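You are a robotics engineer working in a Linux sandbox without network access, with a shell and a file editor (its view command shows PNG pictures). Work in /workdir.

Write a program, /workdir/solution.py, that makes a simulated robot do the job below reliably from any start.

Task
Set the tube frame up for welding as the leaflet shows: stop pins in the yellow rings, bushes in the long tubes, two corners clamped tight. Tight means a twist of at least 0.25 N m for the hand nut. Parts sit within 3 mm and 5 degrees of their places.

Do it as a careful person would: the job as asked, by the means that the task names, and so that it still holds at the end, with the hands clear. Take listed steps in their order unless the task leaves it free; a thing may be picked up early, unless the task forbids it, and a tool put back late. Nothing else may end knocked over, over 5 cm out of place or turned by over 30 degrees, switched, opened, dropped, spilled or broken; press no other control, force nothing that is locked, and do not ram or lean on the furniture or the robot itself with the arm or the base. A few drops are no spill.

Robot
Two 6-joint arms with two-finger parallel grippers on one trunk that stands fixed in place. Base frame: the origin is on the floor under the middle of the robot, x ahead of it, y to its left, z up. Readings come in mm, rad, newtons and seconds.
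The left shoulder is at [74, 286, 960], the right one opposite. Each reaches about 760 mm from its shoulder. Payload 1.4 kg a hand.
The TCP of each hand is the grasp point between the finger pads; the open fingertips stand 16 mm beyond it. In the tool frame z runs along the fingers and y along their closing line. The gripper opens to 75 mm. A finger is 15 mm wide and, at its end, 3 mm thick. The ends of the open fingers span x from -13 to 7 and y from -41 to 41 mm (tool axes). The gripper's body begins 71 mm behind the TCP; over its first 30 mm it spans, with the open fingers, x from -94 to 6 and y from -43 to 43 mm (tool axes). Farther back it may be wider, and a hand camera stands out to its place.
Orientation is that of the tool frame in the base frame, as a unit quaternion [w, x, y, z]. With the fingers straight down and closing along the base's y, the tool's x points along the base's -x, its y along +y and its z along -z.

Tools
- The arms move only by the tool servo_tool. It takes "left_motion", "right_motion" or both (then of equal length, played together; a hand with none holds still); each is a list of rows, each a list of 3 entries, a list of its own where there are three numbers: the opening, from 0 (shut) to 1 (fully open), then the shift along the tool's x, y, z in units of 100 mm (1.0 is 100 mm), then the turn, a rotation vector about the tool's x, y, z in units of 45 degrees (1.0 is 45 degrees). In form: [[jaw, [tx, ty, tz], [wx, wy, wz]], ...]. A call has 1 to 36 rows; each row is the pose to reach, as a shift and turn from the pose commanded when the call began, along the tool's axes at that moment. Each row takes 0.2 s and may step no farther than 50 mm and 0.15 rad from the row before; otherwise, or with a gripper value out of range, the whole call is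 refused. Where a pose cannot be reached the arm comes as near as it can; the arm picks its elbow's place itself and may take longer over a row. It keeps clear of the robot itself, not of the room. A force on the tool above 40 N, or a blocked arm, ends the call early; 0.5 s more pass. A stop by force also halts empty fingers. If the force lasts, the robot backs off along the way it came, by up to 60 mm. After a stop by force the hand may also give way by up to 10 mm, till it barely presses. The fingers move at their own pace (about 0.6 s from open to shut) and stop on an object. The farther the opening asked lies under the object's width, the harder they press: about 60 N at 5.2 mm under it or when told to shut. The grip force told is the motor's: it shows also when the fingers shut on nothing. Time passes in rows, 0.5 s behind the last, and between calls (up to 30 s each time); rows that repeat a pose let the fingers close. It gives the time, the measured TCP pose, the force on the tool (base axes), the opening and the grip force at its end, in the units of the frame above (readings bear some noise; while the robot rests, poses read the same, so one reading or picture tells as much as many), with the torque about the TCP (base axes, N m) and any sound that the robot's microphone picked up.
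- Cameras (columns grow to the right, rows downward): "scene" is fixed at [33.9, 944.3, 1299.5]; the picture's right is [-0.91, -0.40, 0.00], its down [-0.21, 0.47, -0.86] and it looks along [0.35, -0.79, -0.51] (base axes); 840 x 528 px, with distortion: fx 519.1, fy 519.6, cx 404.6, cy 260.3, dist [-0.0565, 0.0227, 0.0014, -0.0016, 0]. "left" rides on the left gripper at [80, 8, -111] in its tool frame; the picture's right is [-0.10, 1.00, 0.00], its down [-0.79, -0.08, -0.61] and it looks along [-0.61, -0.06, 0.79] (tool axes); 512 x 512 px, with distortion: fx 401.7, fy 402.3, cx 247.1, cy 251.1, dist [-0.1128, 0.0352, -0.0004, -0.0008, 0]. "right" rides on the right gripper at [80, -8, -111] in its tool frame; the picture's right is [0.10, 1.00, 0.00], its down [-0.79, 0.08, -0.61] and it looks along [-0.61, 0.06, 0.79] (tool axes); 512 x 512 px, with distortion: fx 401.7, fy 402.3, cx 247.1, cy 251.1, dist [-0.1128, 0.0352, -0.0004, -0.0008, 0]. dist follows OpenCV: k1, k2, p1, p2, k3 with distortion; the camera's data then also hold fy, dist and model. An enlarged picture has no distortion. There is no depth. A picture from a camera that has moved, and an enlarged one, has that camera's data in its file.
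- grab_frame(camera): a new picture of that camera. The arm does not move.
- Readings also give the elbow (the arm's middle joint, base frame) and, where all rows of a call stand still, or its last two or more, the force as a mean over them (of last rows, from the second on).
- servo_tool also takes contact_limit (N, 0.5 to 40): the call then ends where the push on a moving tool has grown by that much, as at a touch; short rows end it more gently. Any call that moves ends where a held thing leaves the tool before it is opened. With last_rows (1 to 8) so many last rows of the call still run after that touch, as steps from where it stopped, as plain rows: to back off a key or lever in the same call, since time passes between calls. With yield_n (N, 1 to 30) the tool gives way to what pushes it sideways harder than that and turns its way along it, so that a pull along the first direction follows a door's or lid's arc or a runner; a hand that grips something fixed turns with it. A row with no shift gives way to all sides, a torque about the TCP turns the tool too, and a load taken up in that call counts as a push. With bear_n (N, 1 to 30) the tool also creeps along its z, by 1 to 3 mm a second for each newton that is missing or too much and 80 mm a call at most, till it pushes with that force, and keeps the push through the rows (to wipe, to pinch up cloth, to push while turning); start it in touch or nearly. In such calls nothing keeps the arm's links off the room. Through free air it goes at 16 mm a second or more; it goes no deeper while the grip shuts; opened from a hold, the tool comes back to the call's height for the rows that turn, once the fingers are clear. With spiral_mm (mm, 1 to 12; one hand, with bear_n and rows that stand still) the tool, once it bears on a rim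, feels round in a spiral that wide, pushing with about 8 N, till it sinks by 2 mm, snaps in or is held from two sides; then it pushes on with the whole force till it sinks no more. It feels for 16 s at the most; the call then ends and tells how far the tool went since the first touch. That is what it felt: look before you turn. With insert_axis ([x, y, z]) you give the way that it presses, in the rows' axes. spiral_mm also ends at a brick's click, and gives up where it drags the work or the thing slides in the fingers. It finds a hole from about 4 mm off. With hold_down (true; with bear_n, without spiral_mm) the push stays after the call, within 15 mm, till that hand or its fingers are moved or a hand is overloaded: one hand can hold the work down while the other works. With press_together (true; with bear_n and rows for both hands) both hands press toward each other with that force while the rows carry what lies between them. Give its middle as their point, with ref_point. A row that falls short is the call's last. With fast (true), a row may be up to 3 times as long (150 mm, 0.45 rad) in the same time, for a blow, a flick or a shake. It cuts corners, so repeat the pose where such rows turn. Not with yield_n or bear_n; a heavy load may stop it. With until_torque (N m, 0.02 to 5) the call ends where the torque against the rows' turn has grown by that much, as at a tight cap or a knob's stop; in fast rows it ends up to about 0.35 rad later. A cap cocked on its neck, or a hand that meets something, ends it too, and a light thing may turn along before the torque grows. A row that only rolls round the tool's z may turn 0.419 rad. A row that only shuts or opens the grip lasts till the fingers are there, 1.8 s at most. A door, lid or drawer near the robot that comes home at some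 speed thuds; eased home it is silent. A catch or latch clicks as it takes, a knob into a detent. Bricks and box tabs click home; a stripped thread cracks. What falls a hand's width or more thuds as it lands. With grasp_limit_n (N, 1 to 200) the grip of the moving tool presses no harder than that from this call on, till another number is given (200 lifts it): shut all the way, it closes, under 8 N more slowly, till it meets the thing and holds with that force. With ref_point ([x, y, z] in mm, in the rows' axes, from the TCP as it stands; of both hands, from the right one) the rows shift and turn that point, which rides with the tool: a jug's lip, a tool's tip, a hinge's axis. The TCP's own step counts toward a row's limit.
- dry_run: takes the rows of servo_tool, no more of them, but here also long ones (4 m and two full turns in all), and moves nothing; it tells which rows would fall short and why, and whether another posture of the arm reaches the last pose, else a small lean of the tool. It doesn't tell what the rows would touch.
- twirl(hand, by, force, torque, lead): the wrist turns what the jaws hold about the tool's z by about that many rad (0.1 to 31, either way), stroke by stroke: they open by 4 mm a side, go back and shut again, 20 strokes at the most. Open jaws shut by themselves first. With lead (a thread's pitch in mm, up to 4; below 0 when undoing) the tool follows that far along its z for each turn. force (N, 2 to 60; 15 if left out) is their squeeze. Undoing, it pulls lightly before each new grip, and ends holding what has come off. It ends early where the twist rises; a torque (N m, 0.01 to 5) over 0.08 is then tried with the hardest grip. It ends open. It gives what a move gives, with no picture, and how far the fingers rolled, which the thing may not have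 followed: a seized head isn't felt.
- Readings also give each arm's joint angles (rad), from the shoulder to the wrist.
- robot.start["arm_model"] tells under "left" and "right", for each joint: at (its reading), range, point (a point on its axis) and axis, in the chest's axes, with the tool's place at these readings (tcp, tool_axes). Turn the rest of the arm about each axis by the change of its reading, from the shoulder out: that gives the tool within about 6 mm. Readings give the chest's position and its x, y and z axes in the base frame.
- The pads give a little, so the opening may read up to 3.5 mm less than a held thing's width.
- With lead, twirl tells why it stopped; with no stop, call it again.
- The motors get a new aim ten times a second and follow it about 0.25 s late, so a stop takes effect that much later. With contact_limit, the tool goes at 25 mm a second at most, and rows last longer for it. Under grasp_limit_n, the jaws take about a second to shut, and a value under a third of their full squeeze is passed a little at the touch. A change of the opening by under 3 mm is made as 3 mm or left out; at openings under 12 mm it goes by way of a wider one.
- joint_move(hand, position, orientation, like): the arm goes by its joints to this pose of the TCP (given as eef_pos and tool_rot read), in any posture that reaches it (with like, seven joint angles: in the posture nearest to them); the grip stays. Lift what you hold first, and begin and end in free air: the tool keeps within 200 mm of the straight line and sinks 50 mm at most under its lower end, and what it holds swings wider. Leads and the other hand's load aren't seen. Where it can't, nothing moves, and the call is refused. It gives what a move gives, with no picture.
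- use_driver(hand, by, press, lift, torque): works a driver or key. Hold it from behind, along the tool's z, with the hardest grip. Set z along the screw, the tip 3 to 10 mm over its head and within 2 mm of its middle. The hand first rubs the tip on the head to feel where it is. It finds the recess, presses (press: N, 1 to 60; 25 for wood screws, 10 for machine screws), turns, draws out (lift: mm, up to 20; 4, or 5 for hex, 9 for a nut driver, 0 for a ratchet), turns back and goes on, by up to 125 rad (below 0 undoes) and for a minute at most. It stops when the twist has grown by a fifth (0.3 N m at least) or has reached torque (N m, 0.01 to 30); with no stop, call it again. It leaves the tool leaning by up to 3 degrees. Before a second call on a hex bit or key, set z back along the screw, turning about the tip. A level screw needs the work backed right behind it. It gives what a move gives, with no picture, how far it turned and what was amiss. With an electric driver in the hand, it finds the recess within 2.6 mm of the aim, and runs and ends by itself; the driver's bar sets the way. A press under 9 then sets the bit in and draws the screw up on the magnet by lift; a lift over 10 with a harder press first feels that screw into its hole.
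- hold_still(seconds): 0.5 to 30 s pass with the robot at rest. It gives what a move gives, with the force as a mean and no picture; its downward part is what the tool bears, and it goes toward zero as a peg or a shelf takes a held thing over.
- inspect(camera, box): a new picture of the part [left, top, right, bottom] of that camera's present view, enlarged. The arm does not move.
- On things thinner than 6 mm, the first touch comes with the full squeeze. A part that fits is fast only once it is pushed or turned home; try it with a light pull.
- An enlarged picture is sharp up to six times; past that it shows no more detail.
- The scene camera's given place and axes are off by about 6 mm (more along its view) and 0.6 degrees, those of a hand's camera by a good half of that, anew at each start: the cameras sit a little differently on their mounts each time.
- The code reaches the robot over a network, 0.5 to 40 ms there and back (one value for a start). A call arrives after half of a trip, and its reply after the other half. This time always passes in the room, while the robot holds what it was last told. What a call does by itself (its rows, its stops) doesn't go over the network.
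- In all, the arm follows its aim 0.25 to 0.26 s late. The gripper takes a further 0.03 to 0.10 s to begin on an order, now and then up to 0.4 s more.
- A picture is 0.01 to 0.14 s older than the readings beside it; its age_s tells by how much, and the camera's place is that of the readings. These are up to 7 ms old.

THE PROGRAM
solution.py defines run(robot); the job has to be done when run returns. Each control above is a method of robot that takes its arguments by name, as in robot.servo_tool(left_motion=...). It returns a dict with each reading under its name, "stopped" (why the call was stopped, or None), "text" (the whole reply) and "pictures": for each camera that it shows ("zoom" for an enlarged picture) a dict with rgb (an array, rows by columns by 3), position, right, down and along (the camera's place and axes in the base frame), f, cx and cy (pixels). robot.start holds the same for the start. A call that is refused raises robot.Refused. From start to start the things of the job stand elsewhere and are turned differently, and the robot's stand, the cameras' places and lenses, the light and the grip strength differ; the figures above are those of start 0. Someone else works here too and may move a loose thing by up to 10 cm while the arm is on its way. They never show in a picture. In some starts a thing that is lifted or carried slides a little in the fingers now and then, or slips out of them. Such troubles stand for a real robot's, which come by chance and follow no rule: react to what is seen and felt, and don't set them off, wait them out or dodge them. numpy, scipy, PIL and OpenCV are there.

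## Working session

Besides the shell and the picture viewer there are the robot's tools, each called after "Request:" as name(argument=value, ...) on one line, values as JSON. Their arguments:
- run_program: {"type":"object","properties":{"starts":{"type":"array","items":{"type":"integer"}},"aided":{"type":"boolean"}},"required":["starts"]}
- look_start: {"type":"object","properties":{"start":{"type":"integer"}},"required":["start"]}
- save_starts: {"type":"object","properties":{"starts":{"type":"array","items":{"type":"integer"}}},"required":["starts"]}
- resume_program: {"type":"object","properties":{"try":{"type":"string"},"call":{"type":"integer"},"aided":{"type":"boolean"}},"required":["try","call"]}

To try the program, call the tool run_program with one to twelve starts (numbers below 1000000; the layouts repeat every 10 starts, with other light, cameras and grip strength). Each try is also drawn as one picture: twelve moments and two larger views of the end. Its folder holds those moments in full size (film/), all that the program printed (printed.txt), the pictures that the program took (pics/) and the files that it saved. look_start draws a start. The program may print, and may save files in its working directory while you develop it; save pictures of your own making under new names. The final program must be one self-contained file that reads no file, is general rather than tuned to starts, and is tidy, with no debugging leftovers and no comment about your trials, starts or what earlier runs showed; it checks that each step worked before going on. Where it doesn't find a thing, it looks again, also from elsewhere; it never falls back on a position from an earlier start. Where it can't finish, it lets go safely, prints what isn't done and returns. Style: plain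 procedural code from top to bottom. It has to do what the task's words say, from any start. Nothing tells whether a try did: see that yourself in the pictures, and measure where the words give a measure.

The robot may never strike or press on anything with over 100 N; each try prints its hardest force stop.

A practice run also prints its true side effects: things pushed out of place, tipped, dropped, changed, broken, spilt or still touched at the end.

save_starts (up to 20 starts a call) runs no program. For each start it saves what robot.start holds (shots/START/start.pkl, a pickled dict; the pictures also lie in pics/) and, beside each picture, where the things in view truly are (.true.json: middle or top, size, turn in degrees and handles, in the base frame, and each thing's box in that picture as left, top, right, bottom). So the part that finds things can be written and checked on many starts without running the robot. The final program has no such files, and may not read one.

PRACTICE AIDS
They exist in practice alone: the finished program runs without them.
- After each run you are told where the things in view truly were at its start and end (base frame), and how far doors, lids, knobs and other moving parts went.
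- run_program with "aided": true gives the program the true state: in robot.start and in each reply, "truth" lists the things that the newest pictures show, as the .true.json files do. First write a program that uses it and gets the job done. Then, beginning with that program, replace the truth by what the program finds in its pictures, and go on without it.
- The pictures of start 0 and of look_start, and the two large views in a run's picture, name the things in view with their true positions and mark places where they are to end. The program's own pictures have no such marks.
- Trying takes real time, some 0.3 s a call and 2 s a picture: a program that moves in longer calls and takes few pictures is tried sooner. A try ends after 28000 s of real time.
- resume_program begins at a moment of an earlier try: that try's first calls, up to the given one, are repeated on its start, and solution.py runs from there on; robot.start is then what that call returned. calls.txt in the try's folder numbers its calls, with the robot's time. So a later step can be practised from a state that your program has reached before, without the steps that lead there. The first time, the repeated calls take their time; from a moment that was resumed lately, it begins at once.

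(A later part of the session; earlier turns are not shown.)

```bash
cd /workdir; awk '$4=="grab_frame" && $2>1050{printf "%s@%s ", $1,$2}' runs/038_start139/calls.txt; echo; ls runs/038_start139/pics | grep png | sort -n | awk -F_ '$1>600' | tr '\n' ' '; grep -n "^def " solution.py | tail -50
```

```text
675@1059.4 677@1063.1 682@1074.3 688@1085.2 699@1097.5 701@1101.4 707@1113.5 716@1123.5 718@1128.6 725@1139.0 734@1148.6 738@1160.1 749@1178.7 754@1183.3 762@1200.7 768@1217.9 778@1240.9 780@1245.6 783@1248.6 785@1254.9 791@1265.5 800@1273.7 812@1302.6 826@1333.1 840@1363.5 855@1394.6 865@1422.1 876@1450.7 888@1479.9 896@1498.4 906@1509.0 908@1512.1 915@1523.4 920@1528.7 933@1558.7 943@1586.3 955@1615.3 964@1642.1 979@1673.3 989@1700.8 999@1728.6 1006@1746.0 1018@1758.1 1020@1761.4 1027@1772.6 1037@1781.5 1048@1791.8 1059@1820.1 1068@1846.9 1077@1874.0 1088@1902.4 1100@1931.9 1112@1961.4 1119@1979.0 1133@1992.5 1135@1996.0 1143@2008.2 1148@2013.5 1157@2040.2 1167@2068.1 1178@2096.8 1187@2124.0 1200@2154.0 1209@2180.9 1216@2188.2 1225@2207.7 1239@2220.9 1241@2224.7 1251@2237.9 1257@2243.9 1268@2271.8 1275@2278.9 1285@2306.3 1294@2332.9 1302@2340.8 1314@2369.6 1323@2396.2 1332@2415.0 1340@2424.5 1342@2427.8 1355@2443.3 1363@2451.0 1371@2458.8 1382@2487.4 1394@2516.2 1406@2545.1 1418@2573.9 1430@2602.6 1444@2633.3 1452@2651.4 1465@2664.6 1467@2673.1 1474@2686.7 1476@2689.6 1479@2697.3 1481@2703.9 1491@2717.3 1497@2723.7 1508@2752.0 1518@2779.7 1527@2806.4 1542@2837.8 1557@2869.0 1568@2897.2 1578@2924.7 1586@2943.4 1597@2954.7 1599@2957.7 1607@2970.4 1612@2975.7 1626@3006.7 1632@3013.1 1643@3041.3 1659@3073.4 1670@3102.0 1680@3129.5 1692@3140.4 1699@3157.5 1709@3168.3 1711@3171.5 1722@3186.4 1732@3195.3 1743@3205.5 1750@3220.4 1755@3230.6 1786@3309.0 1814@3384.3 1842@3454.1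 1846@3463.4 1876@3548.8 1930@3661.3 1987@3780.1 1990@3785.2 1992@3788.4 1997@3799.8 2000@3804.2 
605_right.png 615_right.png 617_right.png 620_right.png 625_left.png 628_left.png 630_left.png 650_left.png 653_right.png 655_right.png 657_right.png 662_left.png 669_left.png 686_left.png 692_right.png 700_right.png 716_right.png 718_right.png 721_right.png 728_left.png 730_left.png 735_right.png 741_right.png 752_right.png 754_right.png 760_right.png 770_right.png 772_right.png 779_right.png 788_right.png 792_left.png 804_left.png 809_left.png 817_left.png 823_right.png 834_right.png 836_right.png 839_right.png 841_right.png 847_right.png 856_right.png 868_right.png 883_right.png 897_right.png 913_right.png 923_right.png 934_right.png 947_right.png 955_right.png 965_right.png 967_right.png 974_right.png 979_right.png 993_right.png 1003_right.png 1015_right.png 1025_right.png 1040_right.png 1050_right.png 1061_right.png 1068_right.png 1080_right.png 1082_right.png 1089_right.png 1099_right.png 1110_right.png 1122_right.png 1131_right.png 1140_right.png 1152_right.png 1164_right.png 1176_right.png 1183_right.png 1197_right.png 1199_right.png 1208_right.png 1213_right.png 1222_right.png 1232_right.png 1243_right.png 1253_right.png 1266_right.png 1275_right.png 1282_right.png 1291_right.png 1306_right.png 1308_right.png 1318_right.png 1324_right.png 1335_right.png 1342_right.png 1352_right.png 1361_right.png 1370_right.png 1382_right.png 1391_right.png 1400_right.png 1408_right.png 1410_right.png 1423_right.png 1431_right.png 1440_right.png 1451_right.png 1463_right.png 1475_right.png 1487_right.png 1500_right.png 1514_right.png 1522_right.png 1535_right.png 1537_right.png 1544_right.png 1546_right.png 1549_right.png 1551_right.png 1561_right.png 1567_right.png 1579_right.png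 1589_right.png 1598_right.png 1613_right.png 1628_right.png 1640_right.png 1650_right.png 1658_right.png 1669_right.png 1671_right.png 1679_right.png 1684_right.png 1698_right.png 1704_right.png 1716_right.png 1732_right.png 1743_right.png 1753_right.png 1765_right.png 1772_right.png 1782_right.png 1784_right.png 1795_right.png 1806_right.png 1817_right.png 1824_right.png 1829_left.png 1860_left.png 1889_left.png 1917_left.png 1921_right.png 1952_right.png 2006_right.png 2064_right.png 2067_right.png 2069_right.png 2074_left.png 2077_left.png 1693:def table_spots(step):
1699:def missing(kind):
1703:def search(kinds, views, near=np.zeros(3), within=np.inf):
1723:def forget(thing):
1727:def review(sought, within):
1746:def take_stock():
1762:def hover(hand, tool, points, least):
1770:def as_arm_sees(view):
1775:def in_reach(hand, tool):
1780:def sight_part(hand, thing):
1800:def centred(grip, grasp):
1807:def bear(hand, share):
1814:def close_on(move):
1838:def take(move):
1846:def nudge(move):
1860:def feel_grip(hand, view):
1878:def foot_of(kind):
1882:def placed(kind):
1886:def depth_of(kind, move):
1895:def dip(hand, tool, foot, span):
1906:def wriggle(hand, foot):
1913:def seat(hand, tool, foot, depth):
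1932:def circling(hand, middle, tool, angle):
1938:def start_thread(hand):
1951:def insert(hand, left, seen, depth):
1983:def lay(hand, move, tool):
1996:def between_mitres(place):
2004:def let_go(hand, opening):
2020:def put(move):
2048:def drag(plan):
2069:def plan_strokes(nut):
2084:def sight_nut(hand, nut):
2097:def twist_borne(hand, middle):
2109:def screw_down(nut):
2153:def goals_of(kind):
2165:def open_goals(kind):
2169:def nearest_goal(thing):
2173:def turn_to(kind, T, goal):
2179:def misplacement(thing):
2187:def measure_frame():
2206:def badness(thing, allowed):
2212:def true_up(kind):
2234:def is_free(thing):
2239:def set_one(kind):
2269:def mark_found(kind):
2276:def recover():
2303:def next_step():
2323:def report():
2334:def work():
2352:def run(robot):
```

```bash
cd /workdir; sed -n 1875,2360p solution.py
```

```text
    return score


def foot_of(kind):
    return -SHAPES[kind]['rests'][0][1] * Z


def placed(kind):
    return [thing for thing in STATE['things'] if thing['kind'] == kind and thing['placed']]


def depth_of(kind, move):
    """How far the part slides into, onto or between something until it rests at its place."""
    if 'shank' in SHAPES[kind]:
        return SHAPES[kind]['shank'] * (move['place'][2, 2] > 0.9)
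    if 'tube' in kind:
        return 25 * move['final'] * (kind == 'short tube' or bool(placed('short tube')))
    return (STUD_TOP - move['place'][2, 3] - foot_of(kind)[2]) * move['final']


def dip(hand, tool, foot, span):
    """Aim the foot of the held part from just above its place in the tool pose, and let it down by the shoulder
    alone, so that the other joints keep the aim."""
    arm, above = STATE[hand], 5 + span / 12
    learn_leads(hand, glide(hand, [shift((above + 2) * Z) @ tool], 0.3, foot), 0.4, 0.2)
    swing = levers(hand, arm['read'], foot)[:, 1]
    trim(hand, shift(above * swing / swing[2]) @ tool, foot, (0.7, 3), span, swing / swing[2])
    down = (gap_to(hand, tool, foot)[2] - 8) / swing[2] + arm['leads'][0, 1] - arm['command'][1] + arm['read'][1]
    play(hand, arm['command'] + np.outer([0.3, 0.5, 0.7, 0.85, 1], down * np.eye(6)[1]))


def wriggle(hand, foot):
    """Press the held part down plumb and sway it to all sides."""
    arm = STATE[hand]
    forces = np.array([0 * X, X, 2 * Y, -2 * X, -2 * Y, 2 * X, -2 * X, 0 * X]) - np.outer([2, 3, 3, 3, 3, 3, 3, 4], Z)
    play(hand, arm['leads'].mean(0) + np.vstack([pressing(hand, [arm['read']], foot, force) for force in forces]))


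def seat(hand, tool, foot, depth):
    """Push the held part down towards its place for as long as it follows. Gives how far above that it stays.
    What slides down a stud is drawn against the hand's lean, and wriggled if it catches on the thread or the shank."""
    on_stud = depth > 0 and STATE[hand]['held']['kind'] in ('washer', 'bar')
    gap, back, wriggles = gap_to(hand, tool, foot), -6 * on_stud * tool[:3, 2] * [1, 1, 0], 2 * on_stud
    for _ in range(4 + wriggles):
        above = -gap[2]
        if above < 2 or length(gap[:2]) > 9:
            break
        glide(hand, [shift(back - min(above + 2.5, 10 if above > depth - 5 else 30) * Z) @ tool_now(hand)], 0.25, foot)
        gap = gap_to(hand, tool, foot)
        if -gap[2] > above - 3:
            if not wriggles or -gap[2] < 6 or length(gap[:2]) > 7:
                break
            wriggle(hand, foot)
            wriggles, gap = wriggles - 1, gap_to(hand, tool, foot)
    return -gap[2] if length(gap[:2]) < 9 else np.inf


def circling(hand, middle, tool, angle):
    """Joint angles that take the tool by the angle round the vertical through middle."""
    share = np.linspace(0, 1, int(abs(angle) / DEG / 3) + 3)
    return joints_for(hand, about(middle, share * angle) @ tool)


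def start_thread(hand):
    """Press the held nut on the stud on which it rests and turn it. True if it then stands a light pull."""
    arm, tool = STATE[hand], tool_now(hand)
    middle = (tool @ arm['grip'])[:3, 3]
    free = np.isfinite(strain(hand, about(middle, np.arange(36) * 10 * DEG) @ tool))
    angle = -np.clip(strokes_from(free)[0], 60, 170) * DEG
    steer(hand, pressing(hand, circling(hand, middle, tool, angle), arm['grip'][:3, 3], -4 * Z), 0.6)
    relax(hand)
    tool = tool_now(hand)
    glide(hand, [shift(18 * Z) @ tool])
    return tool_now(hand)[2, 3] < tool[2, 3] + 7


def insert(hand, left, seen, depth):
    """Slide the held part into its hole, onto its stud or between its neighbours. After each miss a picture tells
    how to aim better. left is its pose in the end, seen takes that into the arm's frame. A leaning hand slides a
    washer outward over the top of its stud, so that is aimed short."""
    arm, kind = STATE[hand], STATE[hand]['held']['kind']
    mouth = shift(depth * Z) @ left
    target, aim = carry(mouth, [foot_of(kind)])[0], seen @ mouth
    ahead = unit((target - arm_base(hand, arm['errors'])[:3, 3]) * [1, 1, 0])
    short = np.clip(15 * (aim @ inverse(arm['grip']))[:3, 2] @ ahead - 7, 0, 3) * (kind == 'washer')
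    for attempt, peck in enumerate(PECKS):
        foot = carry(arm['grip'], [foot_of(kind)])[0]
        tool = shift((peck[0] - short) * ahead + peck[1] * np.cross(Z, ahead)) @ aim @ inverse(arm['grip'])
        if not in_reach(hand, tool):
            break
        dip(hand, tool, foot, span_of(kind) / 2)
        if kind != 'nut' and seat(hand, shift(-depth * Z) @ tool, foot, depth) < (5 if 'tube' in kind else depth - 10):
            return
        view = look(hand)
        feel_grip(hand, view)
        felt = carry(tool_now(hand) @ arm['grip'], [foot_of(kind)])[0]
        shown = carry(view['camera'] @ inverse(mount(hand)) @ arm['grip'], [foot_of(kind)])[0]
        ray = unit(view['camera'][:3, 3] - shown)
        too_low = np.clip(np.clip(shown[2], target[2] - 2.5, target[2]) - shown[2], -3, 3)
        miss = (shown - target + too_low * ray * ray[2] / (0.24 + ray[2] ** 2)) * [1, 1, 0]
        news = np.clip(felt - miss - carry(aim, [foot_of(kind)])[0], [-3.5, -3.5, -0.5], 3.5)
        if kind == 'nut' and length(miss) < 2 + 0.4 * attempt and start_thread(hand):
            return
        aim = shift(0.65 * news) @ aim
        rise(hand, np.clip(target[2] - shown[2], 0, depth) + 14)
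    raise RuntimeError(f'a {kind} would not go in')


def lay(hand, move, tool):
    """Set the held part down. A long tube comes down midway between the stud and the pins."""
    arm, kind = STATE[hand], STATE[hand]['held']['kind']
    foot = carry(arm['grip'], [foot_of(kind)])[0]
    if move['final']:
        tool = shift(-3.2 * move['place'][:3, 1] - 1.3 * X) @ tool
        for height, tolerance in ((68, 2.5), (31, 1.5)):
            approach(hand, shift(height * Z) @ tool, foot, (tolerance, 4), span_of(kind))
    dip(hand, tool, foot, span_of(kind) * (1 if move['final'] else 0.5))
    if seat(hand, tool, foot, 0) > 12:
        raise RuntimeError(f'a {kind} did not come down at its place')


def between_mitres(place):
    """How far from its place a tube goes in best: a little outward, and midway between the tubes at its ends."""
    ends = [(np.sign(tube['T'][:3, 3] @ place[:3, 0]), tube) for tube in placed('long tube') + placed('short tube')
            if abs(tube['T'][:3, 1] @ place[:3, 1]) < 0.5]
    room = sum(side * (tube['T'][:3, 3] @ (side * place[:3, 0] - place[:3, 1])) for side, tube in ends) / 2
    return 1.4 * place[:3, 1] + np.clip(room, -1.5, 1.5) * place[:3, 0] * (len(ends) == 2)


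def let_go(hand, opening):
    """Open the hand and lift it. A part that stands on one edge has to bear on that first, or the hand would spring
    up and throw it back. The finger under it is then drawn out."""
    arm, on_edge = STATE[hand], abs(tool_now(hand)[2, 1]) > 0.7
    if on_edge:
        play(hand, np.linspace(arm['command'], pressing(hand, [arm['read']], PAD, -2 * Z)[0], 7)[1:])
    elif span_of(arm['held']['kind']) or arm['held']['kind'] == 'nut':
        relax(hand)
    bear(hand, -1)
    arm['held'] = None
    set_jaw(hand, opening)
    if on_edge:
        glide(hand, [tool_now(hand) @ shift(-32 * Z)])
    rise(hand, 45)


def put(move):
    """Bring the held part to its place, let it go and see that it is there."""
    hand = move['hand']
    arm = STATE[hand]
    thing, kind = arm['held'], arm['held']['kind']
    depth = depth_of(kind, move)
    left = shift(between_mitres(move['place'])) @ move['left'] if depth and 'tube' in kind else move['left']
    travel(hand, hover(hand, left @ inverse(arm['grip']), hand_points(hand), depth + 25))
    view = look(hand)
    if not move['grasp']['rough'] and feel_grip(hand, view) < 0.2 - 0.05 * STATE['setbacks'] and move['final']:
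        raise RuntimeError(f'a {kind} has turned in the fingers')
    if depth:
        insert(hand, left, as_arm_sees(view), depth)
    else:
        lay(hand, move, as_arm_sees(view) @ left @ inverse(arm['grip']))
    thing['T'] = move['place'].copy()
    if kind == 'nut':
        thing['T'][:3, :3] = spin(Z, yaw_of(tool_now(hand) @ arm['grip']))[:3, :3]
    let_go(hand, move['grasp']['width'] + 2 * move['gaps'][1])
    score, T = spot_again(look(hand), thing)
    if score < (0.7 if move['grasp']['rough'] else 0.45):
        raise RuntimeError(f'a {kind} is not where it was left')
    hangs = kind == 'bar' and depth > 0 and T[2, 3] > thing['T'][2, 3] + 4
    if not depth or span_of(kind):
        thing['T'] = T if hangs else shift((thing['T'][2, 3] - T[2, 3]) * Z) @ T
    thing['placed'] = move['final'] and not hangs


def drag(plan):
    """Hook the shut fingers behind the part and draw it along."""
    hand, thing, stroke, weight = plan['hand'], plan['thing'], plan['stroke'], WEIGHTS[plan['thing']['kind']]
    end = drawn(thing['T'], plan['touch'], plan['way'])[-1]
    STATE['drags'].append((thing['T'][:3, 3], unit(plan['way']), plan['depth']))
    travel(hand, hover(hand, stroke[0], np.vstack([BODY, finger_points(0, 0)]), plan['depth'] + 30), 0)
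    stroke = shift(gap_between(sight_part(hand, thing) @ stroke[0], stroke[0], TIP)) @ stroke
    approach(hand, shift((plan['depth'] + 7) * Z) @ stroke[0], TIP, (1.5, 3))
    glide(hand, [stroke[0]], 0.2, TIP)
    path = joints_for(hand, np.concatenate([line(start, stop) for start, stop in zip(stroke, stroke[1:])]))
    down = -(0.9 + weight / 2 if plan['borne'] else 0.3) * Z
    forward = (0.6 * weight + 0.4 * length(down)) * unit(plan['way'])
    steer(hand, np.vstack([pressing(hand, path[:1], TIP, down), pressing(hand, path, TIP, down + forward)]), 0.15)
    relax(hand)
    rise(hand, 45)
    thing['T'] = shift(-0.15 * plan['way']) @ end
    review(thing, 130)


# ---------------------------------------------------------------- screwing the nuts down

def plan_strokes(nut):
    """The hand and grasp that turn the nut best, and the yaws of the nut between which they can."""
    grasps, plans = grasps_of('nut')['tool'], []
    tools = (shift(nut['T'][:3, 3]) @ spin(Z, np.arange(36) * 10 * DEG))[:, None] @ grasps
    roomy = room_for(tools.reshape(-1, 4, 4), GRIPS['nut'][0] + 6, surroundings([nut])).reshape(36, -1) < 2
    for hand in SIDE:
        free = roomy & (np.maximum(strain(hand, tools), strain(hand, shift(45 * Z) @ tools)) < 1.2)
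        strokes = (strokes_from(free) - 10) // 60 * 60
        worth = strokes + 100 * grasps[:, 2, 2] ** 2 - 10 * STATE[hand]['parked'] - 5 * strain(hand, tools).clip(0, 9)
        first, grasp = np.unravel_index(worth.argmax(), worth.shape)
        last = first * 10 - 5 - strokes[first, grasp]
        plans.append((worth.max(), hand, grasps[grasp], first * 10 * DEG, last * DEG))
    return max(plans, key=lambda plan: plan[0])[1:]


def sight_nut(hand, nut):
    """Measure the nut's height and turn on its stud."""
    view, heights = look(hand), height_map(STATE['things'], [nut])
    guesses = [shift(rise * Z) @ nut['T'] @ spin(Z, yaw * DEG) for rise in (0, -4, 4) for yaw in range(0, 60, 15)]
    fits = [refine([view], 'nut', T, shift(T[:3, 3]), [0.3, 0.3, 3, 1e-4, 1e-4, 0.15], heights) for T in guesses]
    score, fit = max(((match(view, 'nut', T, heights)[0], T) for T in fits), key=lambda found: found[0])
    if score < 0.5:
        nut['placed'] = False
        raise RuntimeError('a nut is not on its stud')
    nut['T'] = shift([*nut['T'][:2, 3], fit[2, 3]]) @ spin(Z, yaw_of(fit))
    return as_arm_sees(view)


def twist_borne(hand, middle):
    """Twist on by a few degrees and give the twist that the nut then bears, in N m."""
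    arm, tool, twist = STATE[hand], tool_now(hand), 0
    for degrees in (4, 7, 10):
        if twist < 0.6:
            steer(hand, circling(hand, middle, tool, -degrees * DEG)[-1:])
            twist = arm['torque'][2]
    relax(hand)
    arm['lost'] = False
    return twist


def screw_down(nut):
    """Look at the nut, then turn it stroke by stroke for two turns or until it is tight."""
    hand, grasp, first, last = plan_strokes(nut)
    arm, opening, tight = STATE[hand], GRIPS['nut'][0] + 22, False
    STATE['task'] = dict(hand=hand, thing=nut)
    travel(hand, hover(hand, shift(nut['T'][:3, 3]) @ spin(Z, (first + last) / 2) @ grasp, BODY, 45), opening)
    seen = sight_nut(hand, nut)
    yaw = first - (first - yaw_of(nut['T'])) % (60 * DEG)
    tool = seen @ shift(nut['T'][:3, 3]) @ spin(Z, yaw) @ grasp
    glide(hand, [shift(32 * Z) @ tool, tool], 0.5)
    for strokes_left in range(int(4 * np.pi / (first - last)), -1, -1):
        middle = carry(seen, [nut['T'][:3, 3]])[0]
        trim(hand, tool, PAD, (2, 2), 20)
        set_jaw(hand, 0)
        if abs(arm['width'] - GRIPS['nut'][0]) > 6:
            raise RuntimeError('the fingers did not close on a nut')
        before = yaw_of(tool_now(hand) @ inverse(grasp))
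        steer(hand, circling(hand, middle, tool, last - yaw), until_torque=0.6)
        tight = arm['lost'] and twist_borne(hand, middle) > 0.5
        turned = (before - yaw_of(tool_now(hand) @ inverse(grasp)) + 1) % (2 * np.pi) - 1
        nut['T'] = shift([0, 0, -PITCH * turned / 2 / np.pi]) @ nut['T'] @ spin(Z, -turned)
        set_jaw(hand, opening)
        if tight or not strokes_left:
            break
        back = first + 3 * DEG - (first + 3 * DEG - yaw_of(nut['T'])) % (60 * DEG)
        tool = seen @ shift(nut['T'][:3, 3]) @ spin(Z, back) @ grasp
        steer(hand, circling(hand, middle, tool, yaw - turned - back)[::-1])
        yaw = back
    rise(hand, 45)
    if tight:
        sight_nut(hand, nut)
        if nut['T'][2, 3] > NUT_HOME + 2:
            raise RuntimeError('a nut jams above its washer')
        nut['tight'] = True


# ---------------------------------------------------------------- the job

ORDER = ('pin', 'long tube', 'short tube', 'bush', 'bar', 'washer', 'nut')
NUT_HOME = 63.0
# How far the tubes and bars may sit off their places before the parts of a kind go on.
ALLOWED = {'short tube': 1.1, 'bar': 1.4, 'washer': 1.9}


def goals_of(kind):
    if kind == 'pin':
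        return [shift(hole + 1.5 * Z) for hole in GRID[RINGED]]
    if kind == 'long tube':
        return [spin(Z, angle) @ shift([0, 75.3, 12.5]) for angle in (np.pi / 2, -np.pi / 2)]
    if kind == 'short tube':
        return [spin(Z, angle) @ shift([0, 125.3, 12.5]) for angle in (0, np.pi)]
    if kind == 'bush':
        return [shift(tube['T'][:3, 3] * [1, 1, 0] + 21 * Z) for tube in placed('long tube')]
    return [shift(stud + {'bar': 32, 'washer': 43.5, 'nut': 72}[kind] * Z) @ spin(Z, np.pi / 4) for stud in STUDS]


def open_goals(kind):
    return [goal for goal in goals_of(kind) if all(length((thing['T'] - goal)[:2, 3]) > 20 for thing in placed(kind))]


def nearest_goal(thing):
    return min(goals_of(thing['kind']), key=lambda goal: length((thing['T'] - goal)[:3, 3]), default=shift(999 * Z))


def turn_to(kind, T, goal):
    """The least turn about the vertical that makes a long part lie as at the goal."""
    period = SHAPES[kind]['period'] * DEG
    return (yaw_of(goal) - yaw_of(T) + period / 2) % period - period / 2 if span_of(kind) else 0


def misplacement(thing):
    """How far the part is from its nearest goal, and by how many degrees it is turned against that. A nut may be
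    screwed down."""
    kind, T, goal = thing['kind'], thing['T'], nearest_goal(thing)
    away = (T - goal)[:3, 3] * [1, 1, kind != 'nut' or T[2, 3] < NUT_HOME - 5]
    return length(away), (abs(turn_to(kind, T, goal)) + np.arccos(min(T[2, 2], 1))) / DEG


def measure_frame():
    """Measure the tubes and bars on the plate from above. Gives them, each with the score of its fit."""
    tubes = placed('long tube') + placed('short tube')
    things = tubes + placed('bar')
    spots = np.vstack([carry(thing['T'], np.outer([-2, 0, 2], span_of(thing['kind']) * X) + 12 * Z)
                       for thing in things])
    views = look_over(spots, max(len(tubes), 3), 260)
    for thing in things:
        kind, heights = thing['kind'], height_map(STATE['things'], [thing])
        thing['score'], T = locate(views, kind, [(0, thing['T'])], 6, heights)
        if thing['score'] > 0.4:
            thing['T'] = refine(views, kind, T, shift(T[:3, 3]), doubt_of(kind, T, 1.5, 0.1), heights)
        if len(tubes) < 4 and ends_fit(views, thing) < 0.5:
            thing['score'] = 0
    if len(tubes) == 4:
        fit_mitres(views, tubes)
    return things


def badness(thing, allowed):
    """Above 1, the part sits too far off its place. A tube's turn counts by what it makes at the ends."""
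    away, turned = misplacement(thing)
    return max(away, turned * (2 * span_of(thing['kind']) * DEG if 'tube' in thing['kind'] else 0.7)) / allowed


def true_up(kind):
    """Before the parts of this kind go on, slide the tubes and bars that sit badly into their places. One that is
    far off has to be set again. The demands ease with each round."""
    allowed = min(ALLOWED[kind] + 0.15 * STATE['rounds'][kind], 2.6)
    things = sorted(measure_frame(), key=lambda thing: -badness(thing, allowed))
    STATE['rounds'][kind] += 1
    STATE['trued'][kind] = STATE['rounds'][kind] > 9 or badness(things[0], allowed) < 1
    for thing in things:
        if thing['score'] < 0.45 and is_free(thing):
            STATE['trued'][kind], thing['placed'] = False, False
            review(thing, 150)
            mark_found(thing['kind'])
            return
    for thing in things[:2 * (not STATE['trued'][kind])]:
        if badness(thing, allowed) >= 1:
            STATE['task'] = move = plan_nudge(thing)
            if move:
                nudge(move)
            elif badness(thing, 2.6) > 1 and is_free(thing):
                thing['placed'] = False


def is_free(thing):
    """Whether nothing of a later step rests on the part or hems it in."""
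    return not placed({'long tube': 'bush', 'short tube': 'bar', 'bar': 'washer'}[thing['kind']])


def set_one(kind):
    """Make one move towards the open goals of this kind: set a part, shift it to a handier place, or seek one.
    Parts that lie on the plate go first, as they may be in the way."""
    loose = [thing for thing in STATE['things'] if thing['kind'] == kind and not thing['placed']]
    loose = [thing for thing in loose if (abs(thing['T'][:2, 3]) < [128, 178]).all()] or loose
    for thorough in (False, True):
        moves = [move for thing in loose for move in [plan_move(thing, open_goals(kind), thorough)] if move]
        move = min(moves, key=lambda move: move['cost'], default=dict(cost=np.inf, take=np.inf))
        if move['cost'] < 3.5:
            break
    drags = [plan_drag(thing) for thing in loose] if move['take'] > 4.5 else []
    drags = [plan for plan in drags if plan and plan['cost'] < move['take']]
    if drags:
        STATE['task'] = plan = min(drags, key=lambda plan: plan['cost'])
        STATE['setbacks'] += 0.7
        drag(plan)
    elif moves:
        STATE['task'] = move
        take(move)
        put(move)
        if move['thing']['placed']:
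            STATE.update(setbacks=0, drags=[])
    else:
        STATE['setbacks'] += 4
        for thing in loose:
            forget(thing)
        search([kind], look_over(table_spots(36), 12))
        mark_found(kind)


def mark_found(kind):
    """A part that is found at its goal counts as placed."""
    for thing in STATE['things']:
        if thing['kind'] == kind and not thing['placed'] and max(misplacement(thing)) < 5:
            thing['placed'] = True


def recover():
    """Get the hand clear after a mishap. A part that it still holds goes back to where it came from; any other is
    sought round the place where it was last."""
    task = STATE['task']
    if not task:
        for hand in SIDE:
            if STATE[hand]['lost']:
                jump(hand, joints_for(hand, shift(30 * Z) @ tool_now(hand)))
        return
    hand, thing = task['hand'], task['thing']
    arm = STATE[hand]
    if arm['held'] and arm['width'] > 10 and not task.get('returning'):
        task['returning'], STATE['trued'][thing['kind']] = True, False
        rise(hand, 40)
        put(dict(task, place=thing['T'], left=task['taken'], final=False, gaps=task['gaps'][::-1]))
        return
    if arm['held']:
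        thing['T'] = shift(tool_now(hand)[:3, 3])
        let_go(hand, arm['width'] + 10)
    else:
        set_jaw(hand, max(arm['jaw'], arm['width'] + 10))
        rise(hand, 45)
    if not thing['placed']:
        review(thing, 150 if STATE['setbacks'] < 3 else 240)
        mark_found(thing['kind'])


def next_step():
    """Do the next thing that the leaflet's order asks for. False once nothing is left."""
    if 'table' not in STATE:
        take_stock()
        return True
    for kind in ORDER:
        if kind in ALLOWED and not STATE['trued'][kind]:
            true_up(kind)
            return True
        if len(placed(kind)) < PARTS[kind]:
            set_one(kind)
            return True
    for nut in placed('nut'):
        if not nut.get('tight'):
            screw_down(nut)
            return True
    measure_frame()
    return False


def report():
    for kind in ORDER:
        if len(placed(kind)) < PARTS[kind]:
            print(f'Not done: {kind}, {PARTS[kind] - len(placed(kind))} of {PARTS[kind]} not set.')
        for thing in placed(kind):
            if span_of(kind) and (misplacement(thing)[0] > 3 or misplacement(thing)[1] > 5):
                print(f'Not done: a {kind} sits {misplacement(thing)[0]:.1f} mm off its place.')
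            if kind == 'nut' and not thing.get('tight'):
                print('Not done: a nut is not tight.')


def work():
    troubled = False
    for step in itertools.count():
        try:
            if troubled:
                recover()
            STATE['task'], troubled = None, False
            if STATE['setbacks'] > 18 or step > 150 or not next_step():
                for hand in SIDE:
                    park(hand)
                return
        except Exception as mishap:
            STATE['setbacks'], troubled = STATE['setbacks'] + 1, True
            if STATE['setbacks'] > 25:
                print(f'Giving up: {mishap}.')
                return


def run(robot):
    STATE.clear()
    STATE.update(robot=robot, things=[], eyes=[np.zeros(3)], empty=[], drags=[], task=None, setbacks=0,
                 rounds=dict.fromkeys(ALLOWED, 0), trued=dict.fromkeys(ALLOWED, False), dice=np.random.default_rng(0))
    for hand in SIDE:
        STATE[hand] = dict(name=hand, jaw=75, held=None, parked=True, lost=False, leads=np.outer([1, -1], FRICTION_LAG))
    note(robot.start)
    work()
    report()
```

```bash
cd /workdir; python3 - <<'E'
from PIL import Image, ImageDraw
import glob,os
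fs=sorted(glob.glob('runs/038_start139/pics/*.png'),key=lambda f:int(os.path.basename(f).split('_')[0]))
fs=[f for f in fs if 815<=int(os.path.basename(f).split('_')[0])<=1100][:30]
W=256
im=Image.new('RGB',(W*6,W*5))
for i,f in enumerate(fs):
    a=Image.open(f).convert('RGB').resize((W,W))
    ImageDraw.Draw(a).text((3,3),os.path.basename(f),fill=(255,255,0))
    im.paste(a,(i%6*W,i//6*W))
im.save('/tmp/m.png')
print(len(fs))
E
```

```text
30
```

View /tmp/m.png

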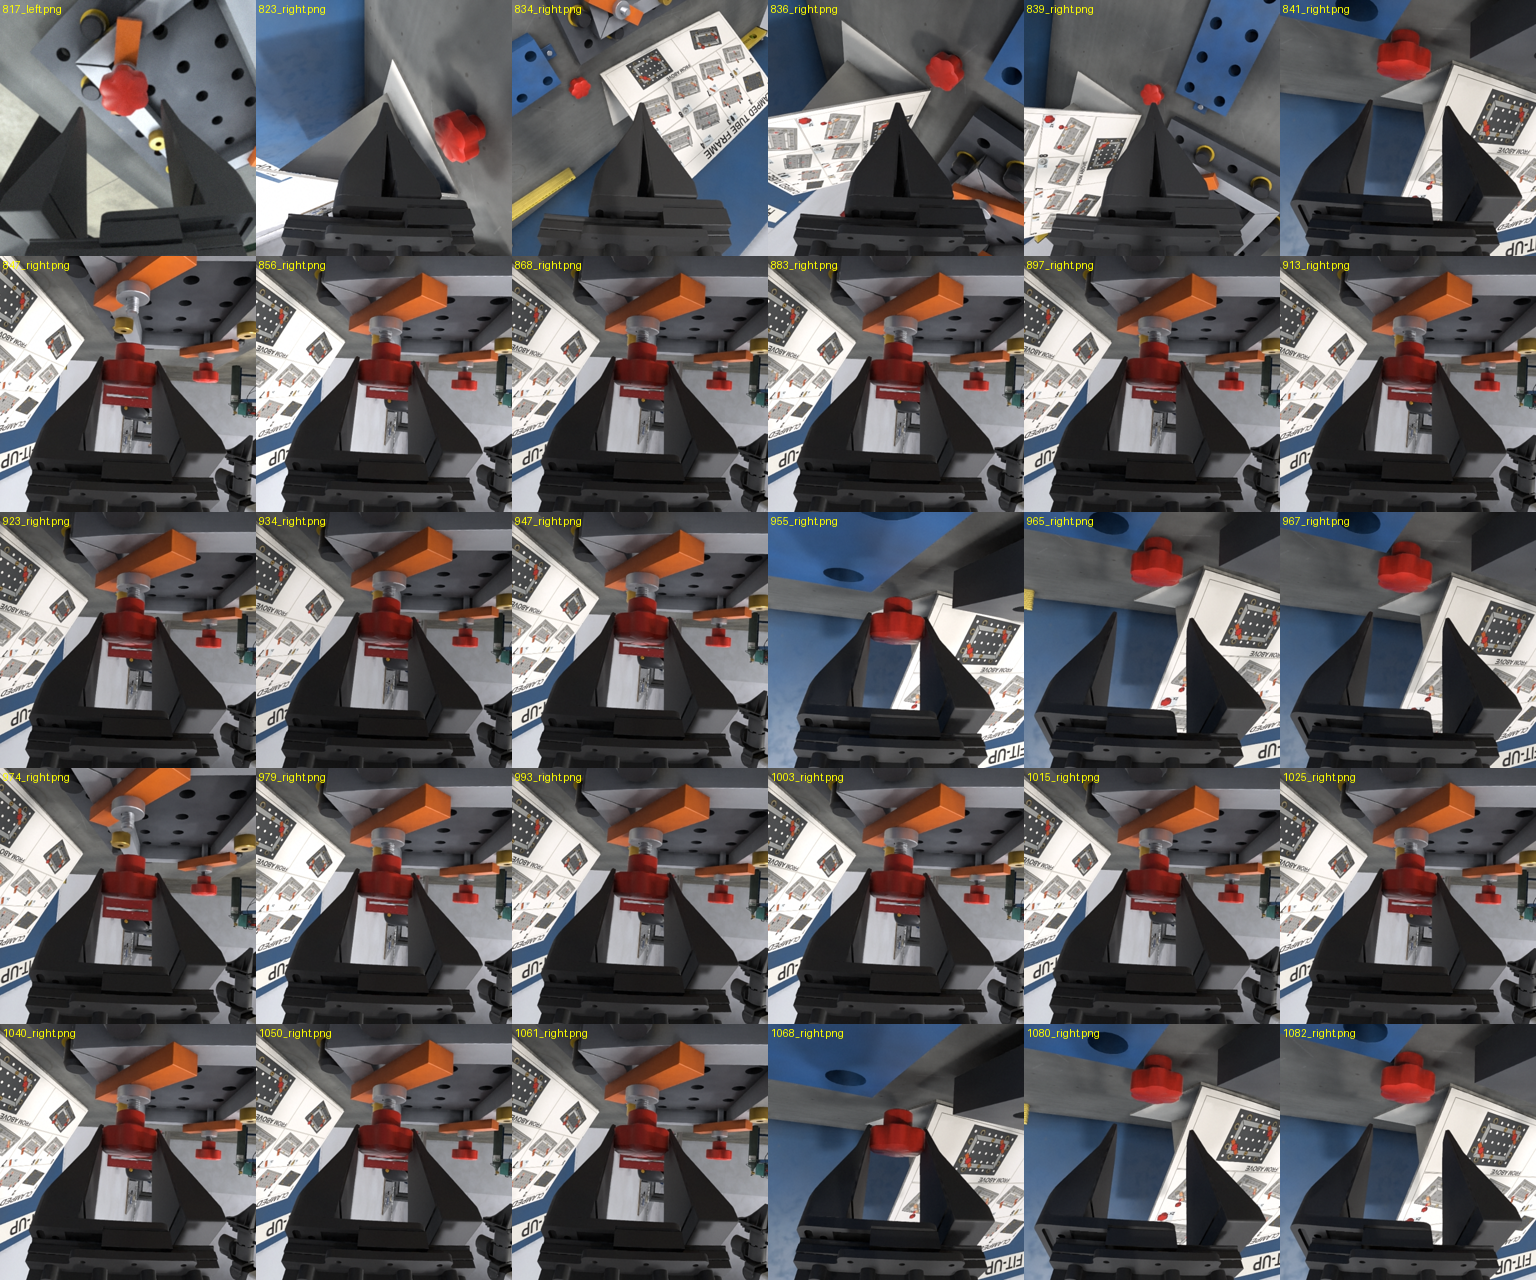

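```bash
cd /workdir; python3 - <<'E'
from PIL import Image, ImageDraw
import glob,os
fs=sorted(glob.glob('runs/038_start139/pics/*.png'),key=lambda f:int(os.path.basename(f).split('_')[0]))
keep=[1535,1544,1551,1561,1671,1679,1743,1753,1765,1784,1795,1806,1817,1824,1829,1860,1889,1917,1921,1952,2006,2064,2069,2077]
fs=[f for f in fs if int(os.path.basename(f).split('_')[0]) in keep]
W=256
im=Image.new('RGB',(W*6,W*4))
for i,f in enumerate(fs):
    a=Image.open(f).convert('RGB').resize((W,W))
    ImageDraw.Draw(a).text((3,3),os.path.basename(f),fill=(255,255,0))
    im.paste(a,(i%6*W,i//6*W))
im.save('/tmp/m.png')
print(len(fs))
E
grep -n "^def \|^# ---" solution.py | sed -n 95,150p
```

```text
24
944:# ---------------------------------------------------------------- choosing grasps
959:def finger_section(z):
963:def finger_points(width, gap):
973:def span_of(kind):
978:def is_toppled(T):
982:def is_lying(kind, T):
987:def part_points(kind):
995:def overlap(heights, tools, points, margins):
1001:def surroundings(without=()):
1006:def room_for(tools, width, maps):
1018:def rough_grasps(kind):
1030:def plain_grasps(kind, lowest):
1045:def edge_grasps(kind):
1053:def grasps_of(kind, toppled=False):
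1061:def stances(kind, T, rolls=(0, 6, -6, 12, -12, 18, -18, 24, -24)):
1074:def strokes_from(free):
1079:def chances(kind, poses, costs, grasps, maps):
1104:def on_table(place, margin):
1109:def resting_places(thing, maps):
1130:def ways_to_take(kind, T, grasps, maps):
1139:def plan_move(thing, goals, thorough):
1170:def plan_nudge(thing):
1182:def slanted(angles):
1187:def finger_edges(angles, way, sections):
1194:def hooked(angles, way, depth):
1206:def nested(angles, way, depth):
1219:def touch_costs(hand, tools, maps):
1228:def drawn(T, touch, way):
1238:def ease_of(kind, poses, maps):
1244:def outlook(thing, maps):
1259:def pushes(thing, maps):
1289:def plan_drag(thing):
1319:# ---------------------------------------------------------------- moving the arms
1321:def note(reply):
1335:def drive(hand):
1339:def tool_now(hand):
1343:def jump(hand, q):
1352:def play(hand, commands, **limits):
1367:def set_jaw(hand, opening):
1372:def steer(hand, path, pace=1.0, **limits):
1397:def settle(hand):
1409:def learn_leads(hand, way, share, spill):
1420:def line(start, end):
1425:def glide(hand, stations, pace=0.25, point=10 * Z, **limits):
1447:def levers(hand, q, point):
1453:def pressing(hand, path, point, force):
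1458:def relax(hand):
1465:def gap_between(goal, tool, point):
1469:def gap_to(hand, goal, point):
1473:def trim(hand, goal, point, tolerance, span=0, slant=Z):
1493:def shove(hand, goal, point, span, weight):
1516:def approach(hand, goal, point, tolerance, span=0):
1521:def rise(hand, height):
1529:def hand_points(hand):
1536:def travel(hand, goal, jaw=None):
1577:def polar(hand, degrees, radius, height, tilt):
```

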